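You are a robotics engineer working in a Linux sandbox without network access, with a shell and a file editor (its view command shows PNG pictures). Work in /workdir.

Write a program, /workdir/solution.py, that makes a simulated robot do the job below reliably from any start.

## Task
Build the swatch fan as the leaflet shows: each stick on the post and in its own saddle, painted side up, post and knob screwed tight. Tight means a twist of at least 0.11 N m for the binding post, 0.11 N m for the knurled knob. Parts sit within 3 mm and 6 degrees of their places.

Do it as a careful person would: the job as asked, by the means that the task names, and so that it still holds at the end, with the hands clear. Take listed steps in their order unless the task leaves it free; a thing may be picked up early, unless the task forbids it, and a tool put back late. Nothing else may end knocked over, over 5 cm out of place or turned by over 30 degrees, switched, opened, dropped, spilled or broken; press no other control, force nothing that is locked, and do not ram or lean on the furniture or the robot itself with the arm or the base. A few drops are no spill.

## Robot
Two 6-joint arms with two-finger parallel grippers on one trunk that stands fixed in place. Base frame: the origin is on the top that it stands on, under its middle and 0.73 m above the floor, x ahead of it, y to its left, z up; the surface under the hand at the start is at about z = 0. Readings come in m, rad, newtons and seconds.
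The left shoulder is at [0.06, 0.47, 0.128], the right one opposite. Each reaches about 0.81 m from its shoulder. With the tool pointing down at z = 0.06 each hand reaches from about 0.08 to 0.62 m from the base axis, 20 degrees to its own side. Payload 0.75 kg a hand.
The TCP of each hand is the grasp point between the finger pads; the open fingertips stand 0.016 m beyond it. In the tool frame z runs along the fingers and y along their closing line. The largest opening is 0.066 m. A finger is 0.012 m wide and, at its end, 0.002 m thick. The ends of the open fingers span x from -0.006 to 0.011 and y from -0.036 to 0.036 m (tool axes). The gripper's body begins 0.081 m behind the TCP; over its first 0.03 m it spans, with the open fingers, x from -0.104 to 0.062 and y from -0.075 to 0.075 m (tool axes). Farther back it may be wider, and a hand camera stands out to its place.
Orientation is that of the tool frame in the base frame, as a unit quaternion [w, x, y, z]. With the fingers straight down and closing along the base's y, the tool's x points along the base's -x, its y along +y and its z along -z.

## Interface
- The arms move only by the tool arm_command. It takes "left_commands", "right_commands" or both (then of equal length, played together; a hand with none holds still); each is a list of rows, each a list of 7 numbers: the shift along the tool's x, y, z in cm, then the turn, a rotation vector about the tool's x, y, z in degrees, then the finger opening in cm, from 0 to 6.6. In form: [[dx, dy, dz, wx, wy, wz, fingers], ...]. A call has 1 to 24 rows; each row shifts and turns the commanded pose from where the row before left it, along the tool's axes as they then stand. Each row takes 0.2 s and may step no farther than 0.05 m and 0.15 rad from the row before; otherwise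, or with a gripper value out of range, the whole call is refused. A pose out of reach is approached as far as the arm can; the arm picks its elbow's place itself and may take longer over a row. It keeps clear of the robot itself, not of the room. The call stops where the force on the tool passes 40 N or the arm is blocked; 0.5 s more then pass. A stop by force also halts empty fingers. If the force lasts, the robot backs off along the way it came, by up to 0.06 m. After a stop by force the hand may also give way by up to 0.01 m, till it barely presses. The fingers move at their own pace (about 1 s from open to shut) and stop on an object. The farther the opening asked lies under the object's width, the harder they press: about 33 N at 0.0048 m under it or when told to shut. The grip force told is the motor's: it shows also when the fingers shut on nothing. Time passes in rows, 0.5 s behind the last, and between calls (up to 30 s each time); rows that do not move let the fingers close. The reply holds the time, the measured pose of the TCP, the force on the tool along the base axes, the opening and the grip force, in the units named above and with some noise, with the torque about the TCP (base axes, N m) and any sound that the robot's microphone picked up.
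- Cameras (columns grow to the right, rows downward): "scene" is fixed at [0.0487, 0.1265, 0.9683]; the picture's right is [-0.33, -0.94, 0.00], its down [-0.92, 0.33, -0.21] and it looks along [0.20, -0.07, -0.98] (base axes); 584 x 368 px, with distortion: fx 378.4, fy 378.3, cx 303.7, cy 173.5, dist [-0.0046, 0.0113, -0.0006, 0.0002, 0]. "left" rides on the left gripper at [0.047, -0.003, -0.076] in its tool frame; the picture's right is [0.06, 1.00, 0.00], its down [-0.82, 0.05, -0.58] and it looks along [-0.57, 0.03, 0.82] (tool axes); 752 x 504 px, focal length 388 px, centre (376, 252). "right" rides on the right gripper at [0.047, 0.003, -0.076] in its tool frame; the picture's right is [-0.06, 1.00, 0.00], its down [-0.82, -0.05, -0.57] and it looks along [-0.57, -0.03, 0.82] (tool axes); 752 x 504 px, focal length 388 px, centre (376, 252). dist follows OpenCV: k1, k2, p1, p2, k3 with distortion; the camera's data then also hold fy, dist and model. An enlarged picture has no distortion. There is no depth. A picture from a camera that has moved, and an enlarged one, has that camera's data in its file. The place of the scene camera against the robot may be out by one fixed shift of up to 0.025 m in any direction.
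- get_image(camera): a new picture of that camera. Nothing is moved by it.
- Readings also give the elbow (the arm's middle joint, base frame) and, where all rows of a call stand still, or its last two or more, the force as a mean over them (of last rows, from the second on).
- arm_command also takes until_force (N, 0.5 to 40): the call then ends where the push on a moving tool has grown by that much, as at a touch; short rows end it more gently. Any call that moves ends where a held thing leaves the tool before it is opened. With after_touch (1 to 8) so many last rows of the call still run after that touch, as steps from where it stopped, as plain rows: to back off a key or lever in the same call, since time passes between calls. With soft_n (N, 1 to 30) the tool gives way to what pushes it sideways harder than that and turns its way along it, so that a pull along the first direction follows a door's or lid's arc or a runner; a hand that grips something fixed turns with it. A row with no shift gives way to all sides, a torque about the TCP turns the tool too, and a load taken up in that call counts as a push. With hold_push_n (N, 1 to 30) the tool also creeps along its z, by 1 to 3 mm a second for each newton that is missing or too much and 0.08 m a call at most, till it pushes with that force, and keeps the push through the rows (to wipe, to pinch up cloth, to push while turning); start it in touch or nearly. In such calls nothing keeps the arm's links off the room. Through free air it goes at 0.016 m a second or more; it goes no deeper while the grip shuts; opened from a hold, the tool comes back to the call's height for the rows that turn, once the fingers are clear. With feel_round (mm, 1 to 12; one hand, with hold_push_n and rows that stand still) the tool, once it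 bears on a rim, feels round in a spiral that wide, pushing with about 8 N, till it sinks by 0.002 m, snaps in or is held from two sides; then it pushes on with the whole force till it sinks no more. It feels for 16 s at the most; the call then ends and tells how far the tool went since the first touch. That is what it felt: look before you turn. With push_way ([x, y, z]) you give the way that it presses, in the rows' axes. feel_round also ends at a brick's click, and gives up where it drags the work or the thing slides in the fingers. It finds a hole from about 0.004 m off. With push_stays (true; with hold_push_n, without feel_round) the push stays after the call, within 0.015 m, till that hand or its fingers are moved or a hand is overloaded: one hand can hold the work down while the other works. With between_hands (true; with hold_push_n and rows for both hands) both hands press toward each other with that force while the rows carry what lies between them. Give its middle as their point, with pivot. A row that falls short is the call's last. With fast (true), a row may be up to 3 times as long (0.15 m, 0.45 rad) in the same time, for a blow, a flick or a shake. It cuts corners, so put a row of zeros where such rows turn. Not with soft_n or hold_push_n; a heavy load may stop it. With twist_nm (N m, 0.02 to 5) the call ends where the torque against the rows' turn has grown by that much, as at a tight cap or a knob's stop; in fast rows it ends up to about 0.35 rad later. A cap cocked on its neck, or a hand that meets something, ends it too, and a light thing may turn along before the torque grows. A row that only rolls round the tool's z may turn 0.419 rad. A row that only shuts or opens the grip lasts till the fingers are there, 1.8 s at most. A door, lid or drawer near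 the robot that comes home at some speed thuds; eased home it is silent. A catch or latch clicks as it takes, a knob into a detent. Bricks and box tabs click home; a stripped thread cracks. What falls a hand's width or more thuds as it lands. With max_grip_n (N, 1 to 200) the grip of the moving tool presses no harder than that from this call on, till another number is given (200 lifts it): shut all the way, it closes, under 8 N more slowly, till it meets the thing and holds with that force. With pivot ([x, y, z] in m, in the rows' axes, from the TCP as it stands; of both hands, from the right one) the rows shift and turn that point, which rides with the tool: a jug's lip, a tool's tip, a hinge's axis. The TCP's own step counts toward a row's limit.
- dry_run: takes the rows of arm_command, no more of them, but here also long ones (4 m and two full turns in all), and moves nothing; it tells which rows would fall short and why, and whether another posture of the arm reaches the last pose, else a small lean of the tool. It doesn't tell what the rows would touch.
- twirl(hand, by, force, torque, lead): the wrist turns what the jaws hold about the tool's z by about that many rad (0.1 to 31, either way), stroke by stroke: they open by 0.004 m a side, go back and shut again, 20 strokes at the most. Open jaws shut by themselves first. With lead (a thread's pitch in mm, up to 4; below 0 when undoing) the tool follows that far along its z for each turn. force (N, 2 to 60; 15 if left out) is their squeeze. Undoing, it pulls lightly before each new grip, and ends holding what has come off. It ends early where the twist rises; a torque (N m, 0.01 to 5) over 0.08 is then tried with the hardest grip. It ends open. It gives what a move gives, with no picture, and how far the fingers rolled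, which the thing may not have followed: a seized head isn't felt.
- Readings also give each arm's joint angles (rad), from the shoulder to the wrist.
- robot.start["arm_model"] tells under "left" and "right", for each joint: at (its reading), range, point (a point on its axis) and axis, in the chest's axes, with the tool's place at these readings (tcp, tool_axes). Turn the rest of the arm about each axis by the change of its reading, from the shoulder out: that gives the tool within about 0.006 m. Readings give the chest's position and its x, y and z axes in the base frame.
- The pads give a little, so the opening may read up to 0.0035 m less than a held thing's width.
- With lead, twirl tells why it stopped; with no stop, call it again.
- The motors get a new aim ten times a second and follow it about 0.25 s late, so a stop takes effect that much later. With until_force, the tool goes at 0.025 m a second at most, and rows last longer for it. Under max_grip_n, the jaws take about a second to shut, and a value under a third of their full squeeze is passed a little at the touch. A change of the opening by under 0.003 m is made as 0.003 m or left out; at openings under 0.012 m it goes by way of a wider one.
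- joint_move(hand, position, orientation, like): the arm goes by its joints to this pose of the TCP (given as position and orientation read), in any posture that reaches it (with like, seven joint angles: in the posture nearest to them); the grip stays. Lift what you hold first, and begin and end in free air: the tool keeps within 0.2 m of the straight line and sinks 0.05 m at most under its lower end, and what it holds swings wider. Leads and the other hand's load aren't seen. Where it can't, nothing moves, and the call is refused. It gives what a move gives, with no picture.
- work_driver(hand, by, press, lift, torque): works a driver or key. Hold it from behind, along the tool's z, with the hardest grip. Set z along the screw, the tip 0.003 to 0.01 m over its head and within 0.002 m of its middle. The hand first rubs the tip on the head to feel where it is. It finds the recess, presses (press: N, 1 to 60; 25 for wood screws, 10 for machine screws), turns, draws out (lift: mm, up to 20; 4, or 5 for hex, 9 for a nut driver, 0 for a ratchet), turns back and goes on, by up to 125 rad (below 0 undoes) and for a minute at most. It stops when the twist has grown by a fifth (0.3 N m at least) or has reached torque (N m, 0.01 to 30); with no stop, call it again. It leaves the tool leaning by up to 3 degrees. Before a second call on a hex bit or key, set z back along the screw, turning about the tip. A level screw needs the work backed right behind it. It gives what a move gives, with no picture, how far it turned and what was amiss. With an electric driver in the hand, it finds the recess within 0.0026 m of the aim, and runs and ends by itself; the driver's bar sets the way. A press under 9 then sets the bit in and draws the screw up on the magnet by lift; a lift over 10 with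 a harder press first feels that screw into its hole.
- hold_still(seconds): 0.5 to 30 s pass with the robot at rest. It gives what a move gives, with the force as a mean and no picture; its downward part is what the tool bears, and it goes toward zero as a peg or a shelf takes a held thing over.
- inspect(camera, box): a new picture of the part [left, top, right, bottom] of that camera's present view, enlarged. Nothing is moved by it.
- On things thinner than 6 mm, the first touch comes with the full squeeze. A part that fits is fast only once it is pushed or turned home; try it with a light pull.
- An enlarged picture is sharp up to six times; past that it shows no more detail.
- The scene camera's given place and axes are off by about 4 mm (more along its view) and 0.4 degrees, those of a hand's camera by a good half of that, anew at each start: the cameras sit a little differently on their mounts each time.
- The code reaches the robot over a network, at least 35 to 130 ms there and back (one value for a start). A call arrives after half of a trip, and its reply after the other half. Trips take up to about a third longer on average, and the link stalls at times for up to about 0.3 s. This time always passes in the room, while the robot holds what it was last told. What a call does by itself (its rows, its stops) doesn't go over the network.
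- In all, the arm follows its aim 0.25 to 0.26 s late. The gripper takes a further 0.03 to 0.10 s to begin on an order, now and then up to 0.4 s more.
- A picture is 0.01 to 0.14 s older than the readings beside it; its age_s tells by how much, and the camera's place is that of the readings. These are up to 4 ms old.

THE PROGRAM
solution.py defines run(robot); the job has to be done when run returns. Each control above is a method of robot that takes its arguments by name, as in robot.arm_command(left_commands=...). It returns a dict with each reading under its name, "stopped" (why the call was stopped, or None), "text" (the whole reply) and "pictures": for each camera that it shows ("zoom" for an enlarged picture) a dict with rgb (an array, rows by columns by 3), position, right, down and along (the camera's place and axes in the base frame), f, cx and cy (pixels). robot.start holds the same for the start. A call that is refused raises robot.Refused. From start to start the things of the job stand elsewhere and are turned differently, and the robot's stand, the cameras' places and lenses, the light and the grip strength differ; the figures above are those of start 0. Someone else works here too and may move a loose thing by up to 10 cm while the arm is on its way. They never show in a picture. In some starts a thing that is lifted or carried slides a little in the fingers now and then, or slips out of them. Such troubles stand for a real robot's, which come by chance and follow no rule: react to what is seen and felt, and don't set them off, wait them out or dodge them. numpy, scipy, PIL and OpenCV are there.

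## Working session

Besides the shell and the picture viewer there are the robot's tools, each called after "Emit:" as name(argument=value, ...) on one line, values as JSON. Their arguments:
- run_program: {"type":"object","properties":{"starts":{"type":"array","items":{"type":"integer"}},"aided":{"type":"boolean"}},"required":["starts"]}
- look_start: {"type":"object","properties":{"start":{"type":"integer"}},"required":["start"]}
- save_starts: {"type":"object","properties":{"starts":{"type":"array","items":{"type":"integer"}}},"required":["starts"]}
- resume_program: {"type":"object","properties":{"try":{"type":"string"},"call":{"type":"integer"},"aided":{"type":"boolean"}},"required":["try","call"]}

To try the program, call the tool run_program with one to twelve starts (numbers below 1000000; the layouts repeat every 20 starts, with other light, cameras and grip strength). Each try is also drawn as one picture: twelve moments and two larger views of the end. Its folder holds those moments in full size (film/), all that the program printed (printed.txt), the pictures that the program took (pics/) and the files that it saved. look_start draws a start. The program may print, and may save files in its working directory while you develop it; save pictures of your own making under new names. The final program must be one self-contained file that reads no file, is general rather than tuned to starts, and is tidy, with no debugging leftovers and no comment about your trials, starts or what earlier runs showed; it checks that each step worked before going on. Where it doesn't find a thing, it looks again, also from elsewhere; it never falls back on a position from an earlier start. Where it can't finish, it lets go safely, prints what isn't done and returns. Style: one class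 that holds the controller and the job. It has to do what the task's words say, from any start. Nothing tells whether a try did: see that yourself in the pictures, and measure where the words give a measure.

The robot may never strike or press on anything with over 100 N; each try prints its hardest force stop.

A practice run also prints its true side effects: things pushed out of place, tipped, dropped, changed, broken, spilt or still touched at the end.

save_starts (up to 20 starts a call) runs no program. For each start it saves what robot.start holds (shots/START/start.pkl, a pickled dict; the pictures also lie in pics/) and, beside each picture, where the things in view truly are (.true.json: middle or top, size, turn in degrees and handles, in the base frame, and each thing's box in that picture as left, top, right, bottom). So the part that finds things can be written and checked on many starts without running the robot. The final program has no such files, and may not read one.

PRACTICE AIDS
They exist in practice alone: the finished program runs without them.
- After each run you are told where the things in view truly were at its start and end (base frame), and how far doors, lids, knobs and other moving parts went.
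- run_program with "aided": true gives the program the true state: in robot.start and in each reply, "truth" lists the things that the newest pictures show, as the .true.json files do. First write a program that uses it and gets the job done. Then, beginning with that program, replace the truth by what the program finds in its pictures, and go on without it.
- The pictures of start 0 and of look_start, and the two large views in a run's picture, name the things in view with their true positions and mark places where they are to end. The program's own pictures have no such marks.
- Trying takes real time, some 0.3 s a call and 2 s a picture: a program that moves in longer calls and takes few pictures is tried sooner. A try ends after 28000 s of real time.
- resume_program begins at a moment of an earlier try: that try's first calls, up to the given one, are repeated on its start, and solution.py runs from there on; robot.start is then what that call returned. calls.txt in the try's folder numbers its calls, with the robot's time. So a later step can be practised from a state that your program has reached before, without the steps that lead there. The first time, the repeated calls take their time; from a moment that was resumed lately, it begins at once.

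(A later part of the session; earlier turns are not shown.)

```bash
cd /workdir/dev; cat p5_build.py
```

```text
    # -------------------------------------------------------------- what is where

    def fan_shape(self):
        """The stand with all that has been built on it."""
        return STAND + [solid for name in self.built for solid in placed(*FAN[name])]

    def columns(self, without=None):
        """Upright cylinders (x, y, top, radius) round the robot's feet, the fan and the loose parts."""
        columns = [(0, 0, 1, 0.048), (*apply(self.stand, (0.02, 0, 0))[:2], PLATE_TOP, 0.05)]
        columns += [(*arm.points[0, :2], *size) for arm in self.arms for size in ((0.05, 0.115), (0.25, 0.07))]
        columns += [(*apply(self.stand @ saddle, (0.078, 0, 0.007)), 0.01) for saddle in SADDLES]
        lying = {name: part.T for name, part in self.loose.items() if name != without}
        for name, T in {**lying, **{name: self.stand @ FAN[name][1] for name in self.built}}.items():
            if name in NAILS:
                columns += [(*point, 0.007) for point in axis_of(T @ at(z=5 * MM))]
            elif name == "post" and name in lying and self.loose[name].shape is LYING_POST:
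                columns += [(*apply(T, (x * MM, 0, z * MM)), r * MM) for x, z, r in ((6, 26, 14), (35, 12, 10), (58, 8, 10))]
            else:
                columns.append((*apply(T, (0, 0, 0.068 if name == "post" else 0.014)), 0.013))
        return np.array(columns)

    def find_stand(self, views):
        """Check that the stand is where it was, and search for it if it is not."""
        sight = confirm(views, self.fan_shape(), self.stand, 8 * MM)
        if sight.score < 0.45:
            guesses = scan(table_map(views, PLATE_TOP, 4 * MM), STAND[:1], np.arange(0, 360, 6) * DEG, 8)
            sight = max([sight] + [confirm(views, self.fan_shape(), T, 15 * MM) for T in guesses], key=lambda s: s.score)
        if sight.score > 0.4 and norm(local_step(self.stand, sight.T) * (1, 1, 0, 0, 0, 0.1)) > 4 * MM:
            self.stand = at(*sight.T[:2, 3], 0, yaw_of(sight.T))

    def take_stock(self, views):
        """Find the stand, the parts that are still loose, and whatever else takes up room on the table."""
        self.find_stand(views)
        wanted = [name for name in FAN if name not in self.built]
        self.loose = {}
        plan = table_map(views, 11 * MM, 2 * MM)
        self.loose = find_sticks(views, [name for name in wanted if name in NAILS], self.columns()[:, :3])
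        self.loose.update(find_small_parts(plan, views, wanted, self.columns()[:, :3]))
        known = self.columns()
        self.marks = plan.points[::2, ::2, :2][plan.odd[::2, ::2] > 0.2]
        crowded = plan.points[::6, ::6, :2][cv2.GaussianBlur(plan.odd, (0, 0), 5)[::6, ::6] > 0.2]
        self.clutter = crowded[(norm(crowded[:, None] - known[:, :2]) - known[:, 3]).min(1) > 28 * MM]
        for part in self.loose.values():  #D
            part.views = []  #D
        print('stock', {n: (p.T[:3, 3] * 1e3).round().tolist() + [round(yaw_of(p.T) / DEG), round(float(p.score), 2)] for n, p in self.loose.items()})  #D

    def survey(self, shift=(0, 0)):
        """Look over the whole table again."""
        views = []
        for arm in self.arms:
            self.park(self.arms[arm is self.arms[0]])
            self.rise(arm)
            for q in self.survey_poses(arm, shift):
                self.travel(arm, q)
                views.append(self.look(arm))
        self.take_stock(views)

    # -------------------------------------------------------------- choosing how to move a part

    def merit(self, arm, T, opening, columns):
        """How well the arm can work at T and just above it: up to 20, and minus infinity if it cannot."""
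        if gap(T[:3, 3], self.stand[:3, 3]) < 0.05:
            columns = columns[norm(columns[:, :2] - self.stand[:2, 3]) > 0.07]
        room = room_for_hand(T, opening, columns)
        q = posture_for(arm, T) if room > 0 else None
        raised = None if q is None else posture_for(arm, at(z=HOVER) @ T, q)
        if raised is None:
            return -np.inf
        if len(self.clutter):
            room = min(room, 0.02 + room_for_hand(T, opening, np.c_[self.clutter, np.tile((0.12, 0), (len(self.clutter), 1))]))
        ease = np.array([raised[2] - STRAIGHTEST_ELBOW, abs(q[4]) - 15 * DEG, *np.minimum(q - arm.limits[:, 0], arm.limits[:, 1] - q)])
        return min(room / MM, 20) - np.maximum(12 - ease / DEG, 0).sum() - 0.5 * abs(q[5]) - self.chance.uniform(0, 1)

    def best_of(self, arm, poses, grip, opening, columns):
        merits = [self.merit(arm, T @ grip, opening, columns) for T in poses]
        return max(merits), poses[np.argmax(merits)]

    def plan(self, name, grips, places):
        """The best arm, grip and place for moving a loose part; the merit is that of both ends together."""
        part, columns = self.loose[name], self.columns(without=name)
        best = SimpleNamespace(merit=-np.inf, name=name, shape=part.shape, width=width_of(part.shape))
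        best.opening = best.width + JAW_ROOM
        for arm in self.arms if places else []:
            for drawback, grip in grips:
                taking, source = self.best_of(arm, all_turns(part.shape, part.T), grip, best.opening, columns)
                if taking + 20 - drawback > best.merit:
                    putting, place = self.best_of(arm, places, grip, best.opening, columns)
                    if taking + putting - drawback > best.merit:
                        vars(best).update(merit=taking + putting - drawback, arm=arm, grip=grip, place=place, source=source)
        print('plan', name, best.merit > -np.inf and (best.arm.name, round(best.merit, 1), 'lean', round(np.arctan2(best.grip[0, 2], -best.grip[2, 2]) / DEG), 'place', (best.place[:3, 3] * 1e3).round(), round(yaw_of(best.place @ best.grip @ FINGERS_DOWN) / DEG), 'from', round(yaw_of(best.source @ best.grip @ FINGERS_DOWN) / DEG)))  #D
        return best

    def next_step(self, name, shape, T):
        """The grips (each with its drawback) and the places for the step that this part needs next."""
        if shape is LYING_POST:
            return ([(0, pinch(45 * MM, -35 * DEG, 0.8 * MM)), (3, pinch(45 * MM, -28 * DEG, 0.8 * MM))],
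                    [at(z=1 * MM) @ spot @ pitched(6 * DEG) @ inverse(LYING) for spot in self.handy_places(name, POST)])
        seat = self.stand @ FAN[name][1]
        if shape is STICK:
            seat[2, 3] = max(seat[2, 3] + 5 * MM, 45 * MM)
            return stick_grips(T), [seat]
        return round_grips((0, 15, 30)) if shape is COLLAR else [(0, SCREW_GRIP)], all_turns(shape, seat)

    def free_places(self, name, shape, count=10):
        """Poses on the bare table, near the stand and well apart, in which a part of this shape has room."""
        columns = self.columns(without=name)
        x, y = np.meshgrid(np.arange(0.06, 0.5, 0.005), np.arange(-0.4, 0.4, 0.005), indexing="ij")
        grid = np.dstack([x, y])
        room = np.minimum(cKDTree(self.marks).query(grid)[0], (norm(grid[:, :, None] - columns[:, :2]) - columns[:, 3]).min(2))
        room = np.pad(room[1:-1, 1:-1], 1)
        half = 64 * MM if shape is STICK else 34 * MM if shape is LYING_POST else 0
        yaws = np.arange(0, 360, 20 if half else 360) * DEG
        axes = np.linspace(-half, half, 13)[:, None, None] * np.c_[np.cos(yaws), np.sin(yaws)]
        cells = np.clip(np.round((grid[:, :, None, None] + axes - grid[0, 0]) / 0.005).astype(int), 0, np.subtract(x.shape, 1))
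        room = room[cells[..., 0], cells[..., 1]].min(2)
        fits = room > (18 if shape is STICK else 26) * MM
        liking = np.minimum(room.max(2), 0.045) - norm(grid - self.stand[:2, 3]) / 10
        spots, places = [], []
        for cell in sorted(map(tuple, np.argwhere(fits.any(2))), key=lambda cell: -liking[cell]):
            if len(spots) < count and all(norm(grid[cell] - spot) > 0.045 for spot in spots):
                spots.append(grid[cell])
                places += [at(*grid[cell], 0, yaw) @ at(-half) for yaw in yaws[fits[cell]]]
        return places

    def handy_places(self, name, shape):
        """Free places from which one of the arms could do the part's next step."""
        grips, places = self.next_step(name, shape, np.eye(4))
        columns, opening = self.columns(without=name), width_of(shape) + JAW_ROOM
        able = [(self.best_of(arm, places, grip, opening, columns)[0] - drawback, arm, grip)
                for arm in self.arms for drawback, grip in grips if places]
        able = sorted(able, key=lambda option: -option[0])[:3]
        return [T for place in self.free_places(name, shape)
                if any(putting + self.merit(arm, T @ grip, opening, columns) > GOOD_PLAN + 4
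                       for putting, arm, grip in able if putting > 0 for T in all_turns(shape, place))
                for T in all_turns(shape, place)]

    def plan_relay(self, name):
        """Plan to put a part that neither arm can bring on from where it is in a handier place."""
        part = self.loose[name]
        if part.shape is LYING_POST:
            grips = [(abs(lean) / 10, pinch(38 * MM, lean * DEG, 0.8 * MM, yaw)) for lean in (0, -20, 20, -35, 35) for yaw in (0, np.pi)]
        elif part.shape is STICK:
            grips = stick_grips(np.eye(4))
        else:
            grips = round_grips((0, 15, 30, 45))
        return self.plan(name, grips, self.handy_places(name, part.shape))

    # -------------------------------------------------------------- taking and putting down

    def locate(self, plan, T, off_by):
        """Look at the part that is expected at T, and give its pose."""
        view = self.look(plan.arm)
        turns = (0, -6, 6, -12, 12) if plan.shape is LYING_POST else (0,)
        fit = max((fit_shape(view, plan.shape, T @ at(yaw=turn * DEG), level(5 * MM, 4 * MM, 4 * DEG), off_by) for turn in turns),
                  key=lambda fit: fit.score)
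        print(' locate', plan.name, round(fit.score, 2), fit.count, local_step(T, fit.T) / U6, fit.doubt[:3] / MM, 'z', round(fit.T[2, 3] / MM, 1))  #D
        REC.log[-1]['fits'] = [('lying' if plan.shape is LYING_POST else plan.name, fit.T)]  #D
        if fit.score < 0.4:
            raise Setback(f"the {plan.name} is not where it was")
        if plan.shape is STICK and in_sight(view, project(view, apply(fit.T, NAIL_POINTS))).all():
            unlike = dict(zip(NAILS, misfits(view, fit.T)))
            print('  colour', round(unlike[plan.name], 2), min(unlike, key=unlike.get), round(min(unlike.values()), 2))  #D
            if unlike[plan.name] > min(unlike.values()) + 0.2:
                raise Setback(f"another stick lies where the {plan.name} one was")
        return fit.T

    def take(self, plan):
        """Pick the part up as planned; gives its pose in the tool frame."""
        arm, T = plan.arm, plan.source
        self.go(arm, at(z=HOVER) @ T @ plan.grip)
        T = self.locate(plan, T, 12 * MM)
        self.line(arm, at(z=20 * MM) @ T @ plan.grip)
        T = self.locate(plan, T, 3 * MM)
        self.jaws(arm, plan.opening)
        if plan.source[2, 3] < 7 * MM:
            self.line(arm, at(z=7 * MM) @ T @ plan.grip)
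            self.touch_down(arm, at(z=-9 * MM) @ T @ plan.grip)
            print(' table at', round(lowest_corner(arm.hand) * 1e3, 1), 'seen', round(T[2, 3] * 1e3, 1))  #D
            T[2, 3] = lowest_corner(arm.hand)
        self.line(arm, T @ plan.grip, pace=0.01)
        self.settle(arm, T @ plan.grip, 1.0 * MM)
        self.jaws(arm, 0)
        print(' gripped', plan.name, arm.opening, local_step(T @ plan.grip, arm.hand) / U6)  #D
        self.check_grip(plan)
        held = nudged(inverse(plan.grip), local_step(inverse(plan.grip), inverse(arm.hand) @ T) * (1, 0, 1, 0, 1, plan.shape is STICK))
        self.carried = SimpleNamespace(**{**vars(plan), "place": T}), held
        self.line(arm, at(z=25 * MM) @ arm.hand, pace=0.01)
        return held

    @staticmethod
    def check_grip(plan):
        if not -4 * MM < plan.arm.opening - plan.width < 2 * MM:
            raise Setback(f"the {plan.name} is not between the fingers")

    def let_go(self, plan):
        self.jaws(plan.arm, plan.opening)
        self.line(plan.arm, at(z=HOVER / 2) @ plan.arm.hand)
        self.jaws(plan.arm, OPEN)

    def set_down(self, plan, held):
        """Put the held part on the table at the planned place and draw back; gives its pose."""
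        arm = plan.arm
        grip = plan.place @ inverse(held)
        self.go(arm, at(z=15 * MM) @ grip)
        self.check_grip(plan)
        self.touch_down(arm, at(z=-8 * MM) @ grip)
        print(' set down', base_step(grip, arm.hand) / U6)  #D
        rest, self.carried = arm.hand @ held, None
        self.jaws(arm, plan.opening)
        self.jaws(arm, 50 * MM)
        self.line(arm, at(z=0.02) @ arm.hand @ at(z=-0.03))
        self.rise(arm)
        self.jaws(arm, OPEN)
        return rest

    # -------------------------------------------------------------- building

    def sight(self, plan, stand, T, off_by):
        """Find both the fan and the part that is expected at T in one picture; gives their poses."""
        view = self.look(plan.arm)
        part = fit_shape(view, plan.shape, T, [2 * MM, 0.7 * MM, 2 * MM, 2 * DEG, 4 * DEG, 3 * DEG], 4 * MM, level=False)
        fan = fit_shape(view, self.fan_shape(), stand, [4 * MM] * 3 + [0.4 * DEG] * 2 + [2 * DEG], off_by,
                        screens=placed(plan.shape, part.T))
        print(' sight', plan.name, 'part', round(part.score, 2), part.count, local_step(T, part.T) / U6, 'fan', round(fan.score, 2), fan.count, local_step(stand, fan.T) / U6, 'rel', local_step(fan.T @ inverse(self.stand) @ plan.place, part.T)[[0, 1, 3, 4, 5]] / U6[[0, 1, 3, 4, 5]], 'z', round((inverse(fan.T) @ part.T)[2, 3] / MM, 1))  #D
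        REC.log[-1]['fits'] = [(plan.name, part.T), (list(self.built), fan.T)]  #D
        if fan.score < 0.35:
            raise Setback("the stand is not where it was")
        if part.score < 0.3:
            raise Setback(f"the {plan.name} has shifted in the fingers")
        return fan.T, part.T

    def thread(self, plan, held):
        """Lower the held part over the stud or the post as far as it goes; gives the stand's pose."""
        arm, stand = plan.arm, self.stand
        turn = at(yaw=yaw_of(inverse(stand) @ plan.place))
        tip, seat = STUD_TOP if plan.shape is POST else POST_TOP, FAN[plan.name][1][2, 3]

        def goal(height):
            return stand @ at(z=height) @ turn @ inverse(held)

        def observe(off_by=3 * MM):
            nonlocal stand, held
            self.check_grip(plan)
            stand, part = self.sight(plan, stand, arm.hand @ held, off_by)
            held = inverse(arm.hand) @ part
            return local_step(stand @ turn, part)

        self.go(arm, goal(max(tip + 12 * MM, 75 * MM)))
        observe(10 * MM)
        if plan.shape is POST:
            self.line(arm, goal(tip + 12 * MM))
            observe()
        for _ in range(3):
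            for _ in range(4):
                self.line(arm, goal(tip + 2.5 * MM))
                self.settle(arm, goal(tip + 2.5 * MM))
                if norm(observe()[:2]) < 0.9 * MM:
                    break
            self.line(arm, goal(tip - 8 * MM), pace=0.002)
            miss = observe()
            if norm(miss[:2]) < 1.6 * MM and miss[2] < tip - 1.5 * MM:
                break
            self.line(arm, at(z=10 * MM) @ arm.hand)
        else:
            raise Setback(f"the {plan.name} does not go on")
        self.carried = None
        if plan.name not in SCREWS:
            for _ in range(4):
                height = seat - min(0, lowest_corner(inverse(held)))
                self.touch_down(arm, goal(height - 1 * MM), 15)
                miss = observe()
                if miss[2] < height + 2.5 * MM and abs(miss[5]) < 1 * DEG:
                    break
        return stand

    def regrip(self, plan):
        """Open, turn the wrist back and centre the fingers on the part that is being screwed."""
        arm = plan.arm
        self.jaws(arm, plan.opening)
        self.roll(arm, arm.q[5] - STROKE_END, 0.41)
        T = arm.hand @ inverse(SCREW_GRIP)
        for _ in range(3):
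            fit = fit_shape(self.look(arm), plan.shape, T, level(2 * MM, 2 * MM, 0.1 * DEG), 4 * MM)
            T, miss = fit.T, local_step(fit.T @ SCREW_GRIP, arm.hand)
            print('  regrip', round(fit.score, 2), miss / U6, (T[:3, 3] - self.stand[:3, 3]) / MM)  #D
            REC.log[-1]['fits'] = [(plan.name, fit.T)]  #D
            if fit.score < 0.35:
                raise Setback(f"the {plan.name} is not on its thread")
            if norm(miss[:3] * (1, 1, 0.5)) < 1.2 * MM:
                break
            self.settle(arm, at(*T[:3, 3], yaw_of(T)) @ SCREW_GRIP)

    def twists(self, arm, steps):
        """Turn on in small steps, giving the torque that the wrist exerts after each."""
        for _ in range(steps):
            self.roll(arm, 0.05, 0.1)
            print('   twist', arm.twist)  #D
            yield arm.twist

    def screw(self, plan):
        """Turn the part down in strokes of the wrist, and from its seat on in small steps till it is tight."""
        arm = plan.arm
        self.reset_aim(arm)
        for _ in range(16):
            seated = self.roll(arm, arm.q[5] + STROKE_END, 0.15, LEAD, twist_nm=0.08)
            self.regrip(plan)
            friction = np.median(list(self.twists(arm, 5))) if seated else None
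            self.jaws(arm, 0, 200 if seated else 24)
            self.check_grip(plan)
            if seated and any(min(pair) > friction + TIGHT for pair in pairwise(self.twists(arm, 16))):
                return
        raise Setback(f"the {plan.name} does not get tight")

    def check_place(self, plan, stand):
        """See that the part which has just been let go lies in its place."""
        seat = FAN[plan.name][1]
        if plan.shape is not STICK:
            seat = seat @ at(yaw=yaw_of(inverse(stand) @ plan.arm.hand @ FINGERS_DOWN))
        if plan.name in SCREWS:
            stand = pose((*(plan.arm.hand @ inverse(plan.grip))[:2, 3] - stand[:2, 3], 0)) @ stand
        stand, part = self.sight(plan, stand, stand @ seat, 6 * MM)
        self.stand = at(*stand[:2, 3], 0, yaw_of(stand))
        miss = local_step(stand @ seat, part)
        print(' place', plan.name, miss / U6)  #D
        if norm(miss[:2]) > 2.2 * MM or abs(miss[2]) > 2.5 * MM or plan.shape is STICK and norm(miss[4:]) > 2.5 * DEG:
            raise Setback(f"the {plan.name} is not in its place")

    def fit(self, name):
        """Bring one part from the table to its place on the stand."""
        for _ in range(4):
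            part = self.loose[name]
            plan = self.plan(name, *self.next_step(name, part.shape, part.T))
            relay = self.plan_relay(name) if plan.merit < GOOD_PLAN else plan
            if max(plan.merit, relay.merit) == -np.inf:
                raise Setback(f"the {name} is out of reach")
            if relay.merit > plan.merit + 6:
                rest = self.set_down(relay, self.take(relay))
                part.T = at(*rest[:2, 3], 0, yaw_of(rest))
            elif part.shape is LYING_POST:
                rest = self.set_down(plan, self.take(plan)) @ LYING
                part.shape, part.T = POST, at(*rest[:2, 3])
            else:
                stand = self.thread(plan, self.take(plan))
                mark(name + '_on')  #D
                if name in SCREWS:
                    self.screw(plan)
                self.let_go(plan)
                self.check_place(plan, stand)
                self.built.append(name)
                del self.loose[name]
                return
        raise Setback(f"the {name} cannot be brought to the stand")

    def recover(self):
        """Put back whatever is still in the fingers, and get both hands clear."""
        for arm in self.arms:
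            self.reset_aim(arm)
        if self.carried:
            plan, held = self.carried
            try:
                self.check_grip(plan)
                self.line(plan.arm, at(z=max(0, CLEAR_HEIGHT - 0.015 - plan.arm.hand[2, 3])) @ plan.arm.hand)
                self.set_down(plan, held)
            except Setback:
                self.carried = None
        for arm in self.arms:
            self.jaws(arm, max(arm.opening, min(arm.opening + JAW_ROOM, 40 * MM)))
            self.rise(arm)
            self.jaws(arm, OPEN)

    def build(self):
        """Fit the parts in their order; after a setback, look over the table and try the part again."""
        for name in FAN:
            REC.tag = name  #D
            for attempt in range(6):
                if name in self.built: break  #D
                try:
                    if attempt or name not in self.loose:
                        self.survey(self.chance.uniform(-0.03, 0.03, 2))
                    if name not in self.loose:
                        raise Setback(f"the {name} is nowhere to be seen")
                    self.fit(name)
                    mark(name)  #D
                    break
                except (Setback, self.robot.Refused) as reason:
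                    print(f"Setback with the {name}: {reason}")
                    mark(f'{name}_fail{attempt}')  #D
                    if attempt >= 2: raise  #D
                    self.recover()
            else:
                return
```

```bash
cd /workdir/dev; cat p2_vis.py
```

```text
# ------------------------------------------------------------------ fitting shapes to pictures

def make_view(picture, camera, blocked):
    """A picture with its camera's pose; blocked are outlines (base frame) that hide part of it."""
    rgb = picture["rgb"]
    view = SimpleNamespace(rgb=rgb, camera=camera, focal=picture["f"],
                           centre=np.array([picture["cx"], picture["cy"]]) - 0.5,
                           smooth=cv2.GaussianBlur(rgb.astype(np.float32) + 25, (0, 0), 0.7))
    mask = np.zeros(rgb.shape[:2], np.uint8)
    for outline in blocked:
        cv2.fillPoly(mask, [np.round(project(view, outline)).astype(np.int32)], 1)
    view.free = cv2.dilate(mask, np.ones((9, 9), np.uint8)) == 0
    view.free[:3] = view.free[-3:] = view.free[:, :3] = view.free[:, -3:] = False
    view.white = np.percentile(view.smooth[view.free][::50], 75, axis=0)
    return view


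def project(view, points):
    local = (np.asarray(points) - view.camera[:3, 3]) @ view.camera[:3, :3]
    return local[..., :2] / np.maximum(local[..., 2:], 0.005) * view.focal + view.centre


def in_sight(view, pixels):
    height, width = view.free.shape
    return view.free[np.clip(pixels[..., 1], 0, height - 1).astype(int),
                     np.clip(pixels[..., 0], 0, width - 1).astype(int)]


def lookup(image, pixels):
    return cv2.remap(image, pixels.astype(np.float32), None, cv2.INTER_LINEAR,
                     borderMode=cv2.BORDER_REPLICATE)


def hidden(points, eye, shape):
    """Which points have a solid of the shape between them and the eye."""
    out = np.zeros(len(points), bool)
    for part in shape:
        planes = part.planes @ inverse(part.frame)
        near = points @ planes[:, :3].T + planes[:, 3] + 0.02 * MM
        far = planes[:, :3] @ eye + planes[:, 3] + 0.02 * MM
        maybe = np.flatnonzero(~((near > 0) & (far > 0)).any(1) & ~out)
        near = near[maybe]
        crossing = near / (near - far + 1e-12)
        enter = np.where(near > 0, crossing, 0).max(1)
        leave = np.where(far > 0, crossing, 1).min(1)
        out[maybe] = (leave - enter) * norm(points[maybe] - eye) > 0.1 * MM
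    return out


def along_lines(ends, spacing):
    """Points spread along these line pieces, and the lines' directions there."""
    span = ends[:, 1] - ends[:, 0]
    length = norm(span)
    marks = np.arange(spacing / 2, length.sum(), spacing)
    piece = np.searchsorted(np.cumsum(length), marks)
    share = 1 - (np.cumsum(length)[piece] - marks) / length[piece]
    return ends[piece, 0] + span[piece] * share[:, None], span[piece] / length[piece, None]


def visible_edges(shape, eye, spacing, screens=()):
    """Points on the shape's outline and creases that can be seen from the eye."""
    ends = []
    for part in shape:
        facing = part.sides @ np.r_[apply(inverse(part.frame), eye), 1] > 0
        ends.append(apply(part.frame, part.ends[(facing[:, 0] != facing[:, 1]) | (part.sharp & facing.any(1))]))
    points, ways = along_lines(np.concatenate(ends), spacing)
    seen = ~hidden(points, eye, [*shape, *screens])
    return points[seen], ways[seen]


def edges_in_picture(view, T, edges):
    """The edge points that fall in the free part of the picture, their pixels and directions."""
    points, ways = edges
    pixels = project(view, apply(T, points))
    along = project(view, apply(T, points + MM * ways)) - pixels
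    distance = norm(apply(T, points) - view.camera[:3, 3])
    keep = in_sight(view, pixels) & (norm(along) > 0.25 * MM * view.focal / distance)
    return points[keep], pixels[keep], along[keep] / norm(along[keep])[:, None]


def contrast_steps(view, pixels, along, reach):
    """Where the picture changes across each edge point, within reach, and how clearly (0 to 1)."""
    across = along @ [[0, 1], [-1, 0]]
    offsets = np.arange(-reach - 1.5, reach + 2, 0.5)
    lines = pixels[:, None] + offsets[:, None] * across[:, None]
    profile = sum(lookup(view.smooth, lines + side * along[:, None]) for side in (-1.5, 0, 1.5))
    slope = norm(profile[:, 2:] - profile[:, :-2])
    before, here, after = slope[:, :-2], slope[:, 1:-1], slope[:, 2:]
    peak = (here > before) & (here >= after)
    fine = np.where(peak, 0.25 * (before - after) / np.minimum(before - 2 * here + after, -1e-9), 0)
    clearness = np.clip((here / norm(profile[:, 2:-2]) - 0.015) / 0.08, 0, 1)
    return across, offsets[2:-2] + fine, clearness * peak


def fit_edges(view, T, edges, expected, spread, widths):
    """Move T till the edges lie on the picture's, for each width of the search in turn.

    spread says how far the pose may be from the expected one along and about its own axes."""
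    stiffness = np.diag(1 / np.square(spread))
    result = SimpleNamespace(T=T, score=0.0, count=0, doubt=np.array(spread, float))
    for width in widths:
        points, pixels, along = edges_in_picture(view, result.T, edges)
        if len(points) < 8:
            return SimpleNamespace(T=T, score=0.0, count=0, doubt=np.array(spread, float))
        across, offsets, clearness = contrast_steps(view, pixels, along, int(2.5 * width + 2))
        slopes = np.stack([((project(view, apply(nudged(result.T, 1e-5 * axis), points)) - pixels) * across).sum(1)
                           for axis in np.eye(6)], 1) / 1e-5
        off, step = local_step(expected, result.T), np.zeros(6)
        shape_error = 0.25 * MM * view.focal / norm(apply(result.T, points.mean(0)) - view.camera[:3, 3])
        variance = 5 * width ** 2 + len(points) / 10 * shape_error ** 2
        for _ in range(6):
            share = clearness * np.exp(-0.5 * ((offsets - (slopes @ step)[:, None]) / width) ** 2)
            total = share.sum(1)
            trust = total / (total + 0.3)
            weighted = slopes.T * (trust / variance)
            system = weighted @ slopes + stiffness
            step = np.linalg.solve(system, weighted @ ((share * offsets).sum(1) / (total + 1e-9)) - stiffness @ off)
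        result = SimpleNamespace(T=nudged(result.T, step), score=trust.mean(), count=len(points),
                                 doubt=np.sqrt(np.diag(np.linalg.inv(system))))
    return result


def edge_field(image, blur, full=0.04):
    """Each pixel's edge direction, as the cosine and sine of twice its angle, times its clearness."""
    image = cv2.GaussianBlur(np.log(image), (0, 0), blur)
    dx, dy = (cv2.Sobel(image, cv2.CV_32F, *order) * (blur / 8) for order in ((1, 0), (0, 1)))
    cosine, sine = (dy * dy - dx * dx).mean(2), (-2 * dx * dy).mean(2)
    size = np.sqrt(np.hypot(cosine, sine)) + 1e-6
    return np.dstack([cosine, sine]) * (np.clip(size / full, 0, 1) / size ** 2)[..., None]


def doubled(along):
    return np.c_[along[:, 0] ** 2 - along[:, 1] ** 2, 2 * along[:, 0] * along[:, 1]]


def slide_into_place(view, T, edges, reach, level):
    """T shifted by up to reach pixels to where its edges match best; level keeps its height."""
    points, pixels, along = edges_in_picture(view, T, edges)
    if len(points) < 8:
        return T
    stride = max(1, int(np.ceil(reach / 20)))
    field = edge_field(view.smooth, 0.6 * stride + 0.4) * view.free[..., None]
    pad = 20 * stride + 1
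    field = np.pad(field, ((pad, pad), (pad, pad), (0, 0)))
    half = int(reach // stride) * stride
    match = sum(np.maximum(field[v - half:v + half + 1:stride, u - half:u + half + 1:stride] @ way, 0)
                for (u, v), way in zip(np.round(pixels).astype(int) + pad, doubled(along)))
    row, column = np.unravel_index(match.argmax(), match.shape)
    middle = apply(T, points.mean(0))
    ray = view.camera[:3, :3] @ np.r_[(project(view, middle) + np.array([column, row]) * stride - half
                                       - view.centre) / view.focal, 1]
    sight = middle - view.camera[:3, 3]
    if level:
        return pose(ray * sight[2] / ray[2] - sight) @ T
    eye = pose(view.camera[:3, 3])
    return eye @ pose(turn=cross(sight / norm(sight), ray / norm(ray))) @ inverse(eye) @ T


def fit_shape(view, shape, expected, spread, off_by=3 * MM, screens=(), level=True):
    """Find the shape's pose in the picture, up to off_by from where it is expected."""
    per_pixel = norm(expected[:3, 3] - view.camera[:3, 3]) / view.focal

    def edges_at(T, spacing):
        back = inverse(T)
        return visible_edges(shape, apply(back, view.camera[:3, 3]), spacing * per_pixel, placed(screens, back))

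    T, edges = expected, edges_at(expected, 6)
    reach = off_by / per_pixel
    if reach > 7:
        T = slide_into_place(view, T, edges, reach, level)
    widths = [w for w in (9, 6, 4, 2.5) if w <= max(2.5, reach / (2 if level else 4))]
    T = fit_edges(view, T, edges, expected, spread, widths[-2:] if level else widths).T
    return fit_edges(view, T, edges_at(T, 4), expected, spread, (1.5, 1.0, 0.7))


def hunt_shape(view, shape, guess):
    """Fit the shape where the camera's own pose is in doubt, by trying tilts round the guess."""
    def attempt(T):
        return fit_shape(view, shape, T, [30 * MM] * 3 + [10 * DEG] * 3, 20 * MM, level=False)

    best = attempt(guess)
    for _ in range(4):
        other = max((attempt(nudged(best.T, np.r_[0, 0, 0, 6 * DEG * axis])) for axis in [*np.eye(3), *-np.eye(3)]),
                    key=lambda fit: fit.score)
        if other.score < best.score + 0.01:
            break
        best = other
    return best


def table_map(views, height, scale, low=(-0.08, -0.52), high=(0.64, 0.52)):
    """The pictures merged on the level plane at this height, those from straight above counting most.

    The map holds the edges, and how much each spot stands out from what lies round it."""
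    x, y = np.meshgrid(*(np.arange(a, b, scale) for a, b in zip(low, high)))
    points = np.dstack([x, y, np.full_like(x, height)])
    layers, total = np.array([0, 0, 1e-4]), 1e-4
    for view in views:
        eye = view.camera[:3, 3]
        per_metre, pixels = view.focal / (eye[2] - height), project(view, points)
        ground = cv2.medianBlur(view.rgb, 2 * int(25 * MM * per_metre) + 1) + np.float32(25)
        odd = np.clip(abs(np.log(view.smooth / ground)).max(2) / 0.35, 0, 1) ** 1.5
        image = lookup(cv2.GaussianBlur(np.dstack([view.smooth, odd]), (0, 0), 0.4 * scale * per_metre), pixels)
        slant = norm(points[..., :2] - eye[:2]) / (eye[2] - height)
        weight = cv2.erode(in_sight(view, pixels).astype(np.uint8), np.ones((3, 3))) * np.exp(-(slant / 0.6) ** 2)
        layers = layers + np.dstack([edge_field(image[..., :3], 0.8, 0.07), image[..., 3]]) * weight[..., None]
        total = total + weight[..., None]
    *edges, odd = cv2.split((layers / total).astype(np.float32))
    return SimpleNamespace(edges=edges, odd=odd, points=points, scale=scale)


def peaks(plan, score, count):
    """Rows and columns of the highest local peaks of a score over a table map."""
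    apart = 2 * int(12 * MM / plan.scale) + 1
    cells = np.argwhere((score == cv2.dilate(score, np.ones((apart, apart)))) & (score > 0.08))
    return sorted(map(tuple, cells), key=lambda cell: -score[cell])[:count]


def scan(plan, shape, yaws, count):
    """The level poses at which the shape's outline matches a table map best."""
    points, ways = visible_edges(shape, np.array([0, 0, 50.0]), plan.scale / 2)
    flat = abs(ways[:, 2]) < 0.7
    points, ways = points[flat], ways[flat] / norm(ways[flat, :2])[:, None]
    half = int(norm(points[:, :2]).max() / plan.scale) + 2
    scores = []
    for yaw in yaws:
        cells = np.round(apply(at(yaw=yaw), points)[:, :2] / plan.scale).astype(int) + half
        kernel = np.zeros((2 * half + 1, 2 * half + 1, 2), np.float32)
        np.add.at(kernel, (cells[:, 1], cells[:, 0]), doubled(apply(at(yaw=yaw), ways)) / len(cells))
        scores.append(sum(cv2.filter2D(layer, -1, part, borderType=cv2.BORDER_CONSTANT)
                          for layer, part in zip(plan.edges, cv2.split(kernel))))
    which = np.argmax(scores, 0)
    return [at(*plan.points[cell][:2], 0, yaws[which[cell]]) for cell in peaks(plan, np.max(scores, 0), count)]


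def spots(plan, count):
    """Small things on a table map: their places, the ways in which something sticks out, the clutter round them."""
    steps = np.arange(-16, 17) * plan.scale
    radius = np.hypot(*np.meshgrid(steps, steps))
    core, band = radius < 13 * MM, abs(radius - 26 * MM) < 5 * MM
    rays = circle(1, 72)[:, None] * np.arange(16, 56, 2)[:, None] * MM / plan.scale
    for cell in peaks(plan, cv2.filter2D(plan.odd, -1, core / core.sum() - band / band.sum()), count):
        around = lookup(plan.odd, rays + cell[::-1])
        reach = np.sqrt(around).mean(1)
        ways = np.flatnonzero((reach > 0.3) & (reach >= np.max([np.roll(reach, k) for k in range(-2, 3)], 0)))
        yield at(*plan.points[cell][:2]), ways * 5 * DEG, around.mean()
```

```bash
cd /workdir/dev; cat p2b_find.py p3_arm.py harness.py full.py st.py o.sh cl.py t26.py sf.py dl.py
```

```text
# ------------------------------------------------------------------ recognising the parts

def level(shift, rise, turn):
    """The spread of a pose that is known to be level."""
    return [shift, shift, rise, 0.1 * DEG, 0.1 * DEG, turn]


def corners(shape):
    return np.concatenate([apply(part.frame, part.ends.reshape(-1, 3)) for part in shape])


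def tints(view, points, white):
    """How light, how red and how blue the picture is at these points, compared with white."""
    red, green, blue = np.log(lookup(view.smooth, project(view, points)[None])[0] / white).T
    return np.c_[(red + green + blue) / 3, red - green, blue - green]


def misfits(view, T):
    """For each nail of the leaflet, how unlike it the stick at T is."""
    shaft = apply(T, MM * np.array([(x, y, 3) for x in range(45, 90, 5) for y in (-2, 2)]))
    white = np.median(lookup(view.smooth, project(view, shaft)[None])[0], 0)
    nail = tints(view, apply(T, NAIL_POINTS), white)
    nail = np.median(nail[nail[:, 0] <= np.median(nail[:, 0])], 0)
    nail = np.r_[nail[0] / 2, nail[1:] / (0.6 + norm(nail[1:]))]
    dull = norm(np.median(tints(view, shaft, view.white), 0).clip(None, (0, 1, 1)))
    return norm(nail - list(NAILS.values())) + max(dull - 0.2, 0)


def material(view, T):
    """Tells whether a small round part at T is of brass, black or of steel."""
    disc = np.vstack([np.c_[circle(radius * MM), np.full(24, 10 * MM)] for radius in (6, 9, 12)])
    light, _, blue = tints(view, apply(T, disc), view.white).T
    return "brass" if np.percentile(blue, 15) < -0.2 else "black" if np.median(light[:48]) < -0.75 else "steel"


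def confirm(views, shape, guess, off_by):
    """Fit the shape in the three views that show it best; the score is their mean, less if they are few."""
    outline = apply(guess, corners(shape))
    views = sorted((view for view in views if in_sight(view, project(view, outline)).mean() > 0.95),
                   key=lambda view: norm(view.camera[:2, 3] - outline.mean(0)[:2]))
    sight = SimpleNamespace(shape=shape, T=guess, score=0.0, views=[])
    for view in views[:3]:
        if sight.views:
            fit = fit_shape(view, shape, sight.T, level(3 * MM, 2 * MM, 2 * DEG), 4 * MM)
        else:
            fit = fit_shape(view, shape, guess, level(5 * MM, 2 * MM, 6 * DEG), off_by)
            sight.T = fit.T
            if fit.score < 0.4:
                break
        sight.views.append((view, fit.T))
        sight.score += fit.score / (len(views[:3]) + 0.3)
    return sight


def axis_of(T, length=128 * MM):
    return apply(T, [(r, 0, 0) for r in np.linspace(0, length, 17)])


def gap(points, others):
    """The least distance over the table between two sets of points."""
    return norm(np.atleast_2d(points)[:, None, :2] - np.atleast_2d(others)[:, :2]).min()


def find_sticks(views, names, taken):
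    """The named sticks among those that lie in the views, away from the taken points."""
    if not names:
        return {}
    plan = table_map(views, 18 * MM, 2 * MM)
    guesses = scan(plan, placed(STICK, at(-60 * MM)), np.arange(0, 360, 4) * DEG, 45)
    sights = []
    for sight in sorted((confirm(views, STICK, T @ at(-60 * MM, 0, 15 * MM), 6 * MM) for T in guesses),
                        key=lambda sight: -sight.score):
        if sight.score > 0.4 and gap(axis_of(sight.T), taken) > 12 * MM:
            sight.misfits = np.median([misfits(*seen) for seen in sight.views], 0)
            if sight.misfits.min() < 0.4:
                sights.append(sight)
                taken = np.vstack([taken, axis_of(sight.T)])
    wanted = [list(NAILS).index(name) for name in names]
    costs = np.array([sight.misfits[wanted] - sight.score for sight in sights]).reshape(-1, len(names))
    return {names[column]: sights[row] for row, column in zip(*linear_sum_assignment(np.minimum(costs, -0.1)))
            if costs[row, column] < -0.1}


def find_small_parts(plan, views, names, taken):
    """The named ones of post, collar and knob, where they lie in the views away from the taken points."""
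    found = {}
    for T, ways, clutter in spots(plan, 60):
        if gap(T[:3, 3], taken) < 18 * MM:
            continue
        kinds = [("knob", KNOB, T, "brass", 0.5), ("collar", COLLAR, T, "black", 0.5), ("post", POST, T, "steel", 0.46)]
        kinds += [("post", LYING_POST, T @ at(yaw=way) @ at(-6 * MM), None, 0.39) for way in ways]
        for name, shape, guess, stuff, least in kinds:
            if name in names:
                sight = confirm(views, shape, guess, 12 * MM)
                sight.score -= 0.3 * clutter
                stuffs = [material(*seen) for seen in sight.views]
                right_stuff = stuff is None or stuff == "brass" in stuffs or stuff in stuffs and "brass" not in stuffs
                if right_stuff and sight.score > (found[name].score if name in found else least):
                    found[name] = sight
    return found


# ------------------------------------------------------------------ the arms

JOINTS = [0, 1, 3, 4, 5, 6]                                    # the third reading is no joint
FRICTION = 1e-3 * np.array([5, 0.3, 1, 2, 1.2, 5.6])           # rad that a joint trails its aim,
LOAD_FRICTION = 1e-3 * np.array([0, 1.6, 1.85, 0, 0, 0])       # and so much more for each N m on it
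SOFTNESS = 1e-3 * np.array([0, 2.75, 2.7, 10, 6.3, 0])         # rad that it gives for each N m
# How large the faults of the readings may be: each joint's zero and its bending under weight,
# the place of the arm's foot, and the place of the tool on the wrist.
FAULT_SIZES = np.r_[[0.04] * 6, 1e-6, [0.01] * 4, 1e-6, [3 * MM] * 3, [0.008] * 3, [2 * MM] * 3, [0.008] * 3]


def make_arm(name, start):
    model, picture = start["arm_model"][name], start["pictures"][name]
    chest = from_axes(start["chest position"], start["chest axes"])
    axes = np.array(model["axis"])[JOINTS] @ chest[:3, :3].T
    tool = chest @ from_axes(model["tcp"], model["tool_axes"])
    camera = from_axes(picture["position"], [picture[k] for k in ("right", "down", "along")])
    zero, points = np.array(model["at"])[JOINTS], apply(chest, model["point"])[JOINTS]
    return SimpleNamespace(name=name, side=1 if name == "left" else -1, zero=zero, tool=tool,
                           axes=axes / norm(axes)[:, None], points=points,
                           wrist=apply(inverse(tool), points[4]), reach=norm(np.diff(points[[1, 2, 4]], axis=0)).sum(),
                           limits=np.array(model["range"])[JOINTS], mount=inverse(tool) @ camera,
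                           faults=np.zeros(len(FAULT_SIZES)), q=zero, aim=zero, jaws=OPEN, opening=OPEN, twist=0.0)


def chain(arm, q):
    """The tool's pose as the robot reckons it, its Jacobian, and gravity's torque at each joint."""
    T, axes, points = np.eye(4), np.zeros((6, 3)), np.zeros((6, 3))
    for k in range(6):
        axes[k], points[k] = T[:3, :3] @ arm.axes[k], apply(T, arm.points[k])
        joint = pose(turn=arm.axes[k] * (q[k] - arm.zero[k]))
        joint[:3, 3] = arm.points[k] - joint[:3, :3] @ arm.points[k]
        T = T @ joint
    T = T @ arm.tool
    centres = np.array([(points[1] + 2 * points[2]) / 3, (points[2] + points[4]) / 2, apply(T, (-0.01, 0, -0.11))])
    borne = np.array([0.8, 0.75, 0.85]) * (np.arange(6)[:, None] <= [1, 2, 5])
    moments = borne @ centres - borne.sum(1)[:, None] * points
    torque = 9.81 * (axes[:, 1] * moments[:, 0] - axes[:, 0] * moments[:, 1])
    return T, np.vstack([cross(axes, T[:3, 3] - points).T, axes.T]), torque


def true_pose(arm, q, faults=None):
    """Where the tool really is when the joints read q."""
    zero, bend, foot, wrist = np.split(arm.faults if faults is None else faults, 4)
    return nudged(nudged(np.eye(4), foot) @ chain(arm, q + zero + bend * chain(arm, q)[2])[0], wrist)


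def posture_for(arm, T, near=None):
    """The joint readings that put the tool at T, or None where the arm cannot do that with ease."""
    q = near
    if q is None:
        def bearing(v):
            return np.arctan2(v[1], v[0])
        swing = bearing(T[:3, 3] - 0.2 * T[:3, 2] - arm.points[0]) - bearing(arm.points[4] - arm.points[0])
        q = np.array([arm.zero[0] + arm.axes[0, 2] * wrapped(swing), 0.3, 1.3, 0, 1.5, 0])
        q[5] = (arm.axes[5] @ arm.tool[:3, 2]) * yaw_of(inverse(chain(arm, q)[0]) @ T)
    if norm(apply(T, arm.wrist) - arm.points[1]) > arm.reach + 0.03:
        return None
    for _ in range(25):
        miss, jacobian = base_step(true_pose(arm, q), T), chain(arm, q)[1]
        if abs(miss).max() < 3e-5:
            q = np.r_[q[:5], wrapped(q[5])]
            inside = (q > arm.limits[:, 0] + 0.02).all() and (q < arm.limits[:, 1] - 0.02).all()
            return q if inside and q[2] > STRAIGHTEST_ELBOW else None
        step = np.linalg.solve(jacobian.T @ jacobian + 1e-6 * np.eye(6), jacobian.T @ miss)
        q = q + step * min(1, 0.4 / abs(step).max())
    return None


def rows_between(arm, aims, pace):
    """Rows that take the command through these joint aims, at most pace metres at a time."""
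    rows = []
    for first, last in zip(aims, aims[1:]):
        count = 1
        while True:
            poses = [chain(arm, q)[0] for q in np.linspace(first, last, count + 1)]
            steps = np.array([local_step(A, B) for A, B in zip(poses, poses[1:])])
            excess = max(norm(steps[:, :3]).max() / pace, norm(steps[:, 3:]).max() / 0.14)
            if excess <= 1:
                break
            count = int(np.ceil(count * excess))
        rows += [[*(step[:3] * 100), *(step[3:] / DEG), arm.jaws * 100] for step in steps]
    return [[float(number) for number in row] for row in rows]


def hand_spheres(opening):
    """Spheres (x, y, z, radius) that cover the fingers, their rail, the camera, its bracket and the wrist."""
    side = opening / 2 / MM
    half = [(3, side + 2, 10, 6), (2, side + 7, -10, 13), (0, side + 12, -40, 22), (0, 50, -96, 24), (0, 18, -96, 24),
            (50, 0, -88, 18), (-50, 0, -124, 28), (-80, 0, -124, 28), (0, 0, -150, 38), (0, 0, -200, 40)]
    return MM * np.vstack([half, np.array(half) * (1, -1, 1, 1)])


def room_for_hand(T, opening, columns):
    """The gap between a hand at T and the table or the nearest of these columns (x, y, top, radius)."""
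    spheres = hand_spheres(opening)
    centres, radii = apply(T, spheres[:, :3]), spheres[:, 3]
    beside = np.maximum(norm(centres[:, None, :2] - columns[:, :2]) - columns[:, 3], 0)
    gaps = np.hypot(beside, np.maximum(centres[:, None, 2] - columns[:, 2], 0)).min(1) - radii
    return min((gaps + 10 * MM * (radii < 15 * MM)).min(), (centres[:, 2] - radii)[radii > 15 * MM].min() + 10 * MM)


# ======================= development harness =======================
import pickle, time, base64, zlib, traceback, builtins
np.set_printoptions(precision=2, suppress=True, linewidth=200)
class Rec:
    def __init__(s, robot):
        s.r = robot; s.start = robot.start; s.Refused = robot.Refused; s.log = []; s.tag = ''; s.truth = {}; s.job = None; s.n = 0
        s.last = robot.start; s.lines = []
    def __getattr__(s, name):
        def call(**k):
            r = getattr(s.r, name)(**k); s.n += 1
            e = {a: b for a, b in r.items() if a != 'pictures'}
            e['pictures'] = {c: dict(p, rgb=None, png=cv2.imencode('.png', p['rgb'])[1]) for c, p in r.get('pictures', {}).items()}
            if 'left_position' in r: s.last = r
            st = {a.name: dict(q=a.q, aim=a.aim, opening=a.opening, faults=a.faults, mount=a.mount) for a in s.job.arms} if s.job else None
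            s.log.append(dict(name=name, args=k, reply=e, tag=s.tag, state=st, n=s.n))
            return r
        return call
    def save(s, **extra):
        st = {a: b for a, b in s.start.items()}
        pickle.dump(dict(start=st, log=s.log, **extra), open('log.pkl', 'wb'))
        open('out.txt', 'w').write('\n'.join(s.lines))
REC = None
U6 = np.repeat([MM, DEG], 3)
def print(*a):
    if REC is None: return builtins.print(*a)
    REC.lines.append(f'[{REC.n}] ' + ' '.join(str(x) for x in a))
def state_of(job):
    st = {k: v for k, v in vars(job).items() if k not in ('robot', 'survey', 'sightings')}
    if st.get('carried'): st['carried'] = (SimpleNamespace(**{**vars(st['carried'][0]), 'shape': 'lying' if st['carried'][0].shape is LYING_POST else st['carried'][0].name}), st['carried'][1])
    if 'loose' in st: st['loose'] = {n: SimpleNamespace(T=p.T, shape='lying' if p.shape is LYING_POST else n) for n, p in st['loose'].items()}
    return st
def job_from(st, robot=None):
    job = SwatchFan.__new__(SwatchFan); vars(job).update(st); job.robot = robot
    job.loose = {n: SimpleNamespace(T=p.T, shape=LYING_POST if p.shape == 'lying' else FAN[n][0]) for n, p in job.loose.items()}
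    job.carried = st.get('carried')
    if job.carried: job.carried[0].shape = LYING_POST if job.carried[0].shape == 'lying' else FAN[job.carried[0].name][0]
    return job
def mark(name):
    REC.marks[name] = (getattr(REC.job, 'calls0', 0) + REC.n, pickle.dumps(dict(state_of(REC.job), calls0=getattr(REC.job, 'calls0', 0) + REC.n)))
def harness(robot, body, state=None):
    global REC
    REC = rec = Rec(robot); t = time.process_time(); rec.marks = {}
    if state is None: job = SwatchFan(rec)
    else:
        job = job_from(pickle.loads(zlib.decompress(base64.b64decode(state))), rec)
    rec.job = job
    try: body(job, rec)
    except Exception: builtins.print(traceback.format_exc()[-200:]); print(traceback.format_exc())
    finally:
        builtins.print('built', len(job.built), [l[:90] for l in rec.lines if 'Setback with' in l], 'calls', rec.n, 'cpu', round(time.process_time() - t))
        rec.save(state=state_of(job), marks=rec.marks)
def zoom(job, arm, X, half):
    hand = true_pose(arm, arm.q); v = SimpleNamespace(camera=hand @ arm.mount, focal=387.9, centre=np.array([376, 252.]))
    u, w = project(v, X); hv = half * 504 / 752; u = np.clip(u, half, 752 - half); w = np.clip(w, hv, 504 - hv)
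    p = job.robot.inspect(camera=arm.name, box=[int(u - half), int(w - hv), int(u + half), int(w + hv)])['pictures']['zoom']
    return job.view_of(arm, p, arm.q, arm.opening)
def aim_at(arm, X, yaw, lean, dist, row=0.0, roll=0):
    T = hand_pose((0, 0, 0), yaw * DEG, lean * DEG) @ pose(turn=(roll * DEG, 0, 0)); C = T @ arm.mount
    s = C[:3, :3] @ (0, row, 1); T[:3, 3] += np.array(X) - C[:3, 3] - s / norm(s) * dist
    return T
def body(job, rec):
    if STATE is None: job.calibrate(); mark('cal')
    else: job.jaws(job.arms[0], job.arms[0].jaws)
    job.build()
    for arm in job.arms: job.park(arm)
def run(robot): harness(robot, body, STATE)
"""st.py run [mark] -> prints STATE line"""
import sys,pickle,zlib,base64
d=pickle.load(open(f'/workdir/runs/{sys.argv[1]}/log.pkl','rb'))
if len(sys.argv)>2: n,s=d['marks'][sys.argv[2]]
else: n,s=len(d['log']),pickle.dumps(d['state'])
sys.stderr.write(f'call {n}\n')
print('STATE =',repr(base64.b64encode(zlib.compress(s)).decode()))
#!/bin/bash
# o.sh run from to : condensed log
awk -v a=$2 -v b=$3 '{n=$1; gsub(/[\[\]]/,"",n); if (n+0>=a && n+0<=b) print}' /workdir/runs/$1/out.txt | grep -v -e colour | sed 's/np.float64//g; s/stopped in row/row/; s/the force on the tool changed by as much as[ a-z]*/force/; s/   */ /g' | cut -c1-${4:-200}
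from dl import *
d=load(sys.argv[1]); a,b=int(sys.argv[2]),int(sys.argv[3])
for e in d['log'][a-1:b]:
    r=e['reply']
    if 'time' not in r: continue
    h=e['args'].get('hand') or ('left' if 'left_commands' in e['args'] else 'right')
    o={k:v for k,v in e['args'].items() if 'commands' not in k and k not in('hand','like','position','orientation')}; n=len(e['args'].get(h+'_commands',[]))
    print(e['n'],e['name'][:5],h[0],n,o,r['time'],(np.array(r[h+'_position'])*1e3).round(1),r[h+'_ft_force'],r[h+'_opening'],r[h+'_finger_force'],r['stopped'],[l for l in r['text'].split('\n') if not l.startswith(('left','right','time','chest','truth'))][:3])
from dl import *
d=load(sys.argv[1]); arms={a.name:a for a in d['state']['arms']}
a,b=int(sys.argv[2]),int(sys.argv[3]); L=d['log']
for i in range(a-1,b):
    e=L[i]; r=e['reply']
    if 'time' not in r: continue
    h=e['args'].get('hand') or ('left' if 'left_commands' in e['args'] else 'right'); arm=arms[h]
    q=L[i+1]['state'][h]['q']; q0=e['state'][h]['q']; aim=e['state'][h]['aim']; tq=chain(arm,q)[2]
    dead=FRICTION+LOAD_FRICTION*abs(tq); lag=aim+SOFTNESS*tq-q
    res=lag-dead*np.clip((q-q0)/0.002,-1,1); J=chain(arm,q)[1]
    print(e['n'],e['name'][:3],h[0],len(e['args'].get(h+'_commands',[])),r['time'],'dq',((q-q0)*1e3).round().astype(int),'lag',(lag*1e3).round(1),'res mm',(J@res*1e3)[:3].round(1),(r['stopped'] or '')[:12],[l[:90] for l in r['text'].split('\n') if not l.startswith(('left','right','time','chest','truth','stopped'))][:1])
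# sf.py run cols scale ns|- [box]: pictures with their fits drawn
from dl import *
d=load(sys.argv[1]); ns=sys.argv[4].split(',') if len(sys.argv)>4 and sys.argv[4]!='-' else None
box=eval(sys.argv[5]) if len(sys.argv)>5 else (0,0,752,504); ims=[]
for v in views(d):
    if ns is None or str(v.n) in ns or v.e['tag'] in ns:
        items=[((STAND+[s for n in k for s in placed(*FAN[n])]) if isinstance(k,list) else LYING_POST if k=='lying' else FAN[k][0],T) for k,T in v.e.get('fits',[])]
        sc=max(1,int(float(sys.argv[3]))); im=draw(v,items,sc,0.8)[box[1]*sc:box[3]*sc,box[0]*sc:box[2]*sc].copy(); cv2.putText(im,f"{v.n} {v.e['tag']}",(4,22),0,.7,(255,0,0),2); ims.append(im)
mont(ims,int(sys.argv[2]),min(1,float(sys.argv[3])))
from core import *
import pickle,sys,time
np.set_printoptions(precision=2,suppress=True,linewidth=200)
U=np.repeat([MM,DEG],3)
def load(run): return pickle.load(open(f'/workdir/runs/{run}/log.pkl','rb'))
def views(d,tag=None,final=True,name=None):
    out=[]; arms={a.name:a for a in d['state']['arms']}; truth=None
    for e in d['log']:
        for c,p in e['reply']['pictures'].items():
            if (tag is None or e['tag']==tag or (callable(tag) and tag(e['tag']))) and e['args'].get('camera') in arms and name in(None,e['name']):
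                p=dict(p,rgb=cv2.imdecode(p['png'],1)); h=e['args']['camera']; st=e['state'][h]
                v=SwatchFan.view_of(arms[h],p,st['q'],st['opening']); v.e=e; v.arm=arms[h]; v.hand=true_pose(arms[h],st['q']); v.n=e['n']; out.append(v)
    return out
def mont(ims,cols,sc=1,out='/workdir/tmp/m.png'):
    ims=[cv2.resize(i,None,fx=sc,fy=sc,interpolation=cv2.INTER_AREA if sc<1 else cv2.INTER_CUBIC) if sc!=1 else i for i in ims]
    h=max(i.shape[0] for i in ims); w=max(i.shape[1] for i in ims); rows=(len(ims)+cols-1)//cols
    M=np.zeros((rows*h,cols*w,3),np.uint8)
    for k,i in enumerate(ims):
        if i.ndim==2: i=np.dstack([i]*3)
        M[k//cols*h:k//cols*h+i.shape[0],k%cols*w:k%cols*w+i.shape[1]]=i
    cv2.imwrite(out,M[...,::-1])
def draw(v,items,sc=1,gamma=1,crop=None,text=None):
    im=cv2.resize((255*(v.rgb/255.)**gamma).astype(np.uint8),None,fx=sc,fy=sc,interpolation=cv2.INTER_CUBIC); allp=[]
    for (shape,T),col in zip(items,[(255,0,0),(0,200,0),(0,80,255),(255,0,255)]*9):
        pp=norm(T[:3,3]-v.camera[:3,3])/v.focal
        P=apply(T,visible_edges(shape,apply(inverse(T),v.camera[:3,3]),pp*3/sc)[0]); uv=project(v,P); uv=uv[in_sight(v,uv)]; uv=((uv+.5)*sc).astype(int); im[uv[:,1],uv[:,0]]=col; allp.append(uv)
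    if crop:
        uv=allp[0] if len(allp[0]) else np.array([[376,252]]); c=(uv.min(0)+uv.max(0))//2; w,h=crop; x=int(np.clip(c[0]-w//2,0,max(0,im.shape[1]-w))); y=int(np.clip(c[1]-h//2,0,max(0,im.shape[0]-h))); im=im[y:y+h,x:x+w].copy()
    if text: cv2.putText(im,str(text),(4,14),0,.5,(255,0,0),1)
    return im
def truth(d):
    out={}
    for t in d['start'].get('truth',[]): out.setdefault(t['name'],[]).append(t)
    return out
CAL={s:(f'010_start{s}' if s in(0,8) else f'014_start{s}' if s<7 else f'017_start{s}') for s in range(20)}
def all_truth(d):
    T={}
    for e in [dict(reply=d['start'])]+d['log']:
        for t in e['reply'].get('truth',[]) or []: T.setdefault(t['name'],{}).setdefault(tuple(np.round(t['centre'],3)),t)
    return {k:list(v.values()) for k,v in T.items()}
def caljob(s): return job_from(pickle.loads(pickle.load(open(f'/workdir/runs/cal{s}/log.pkl','rb'))['marks']['cal'][1]))
```

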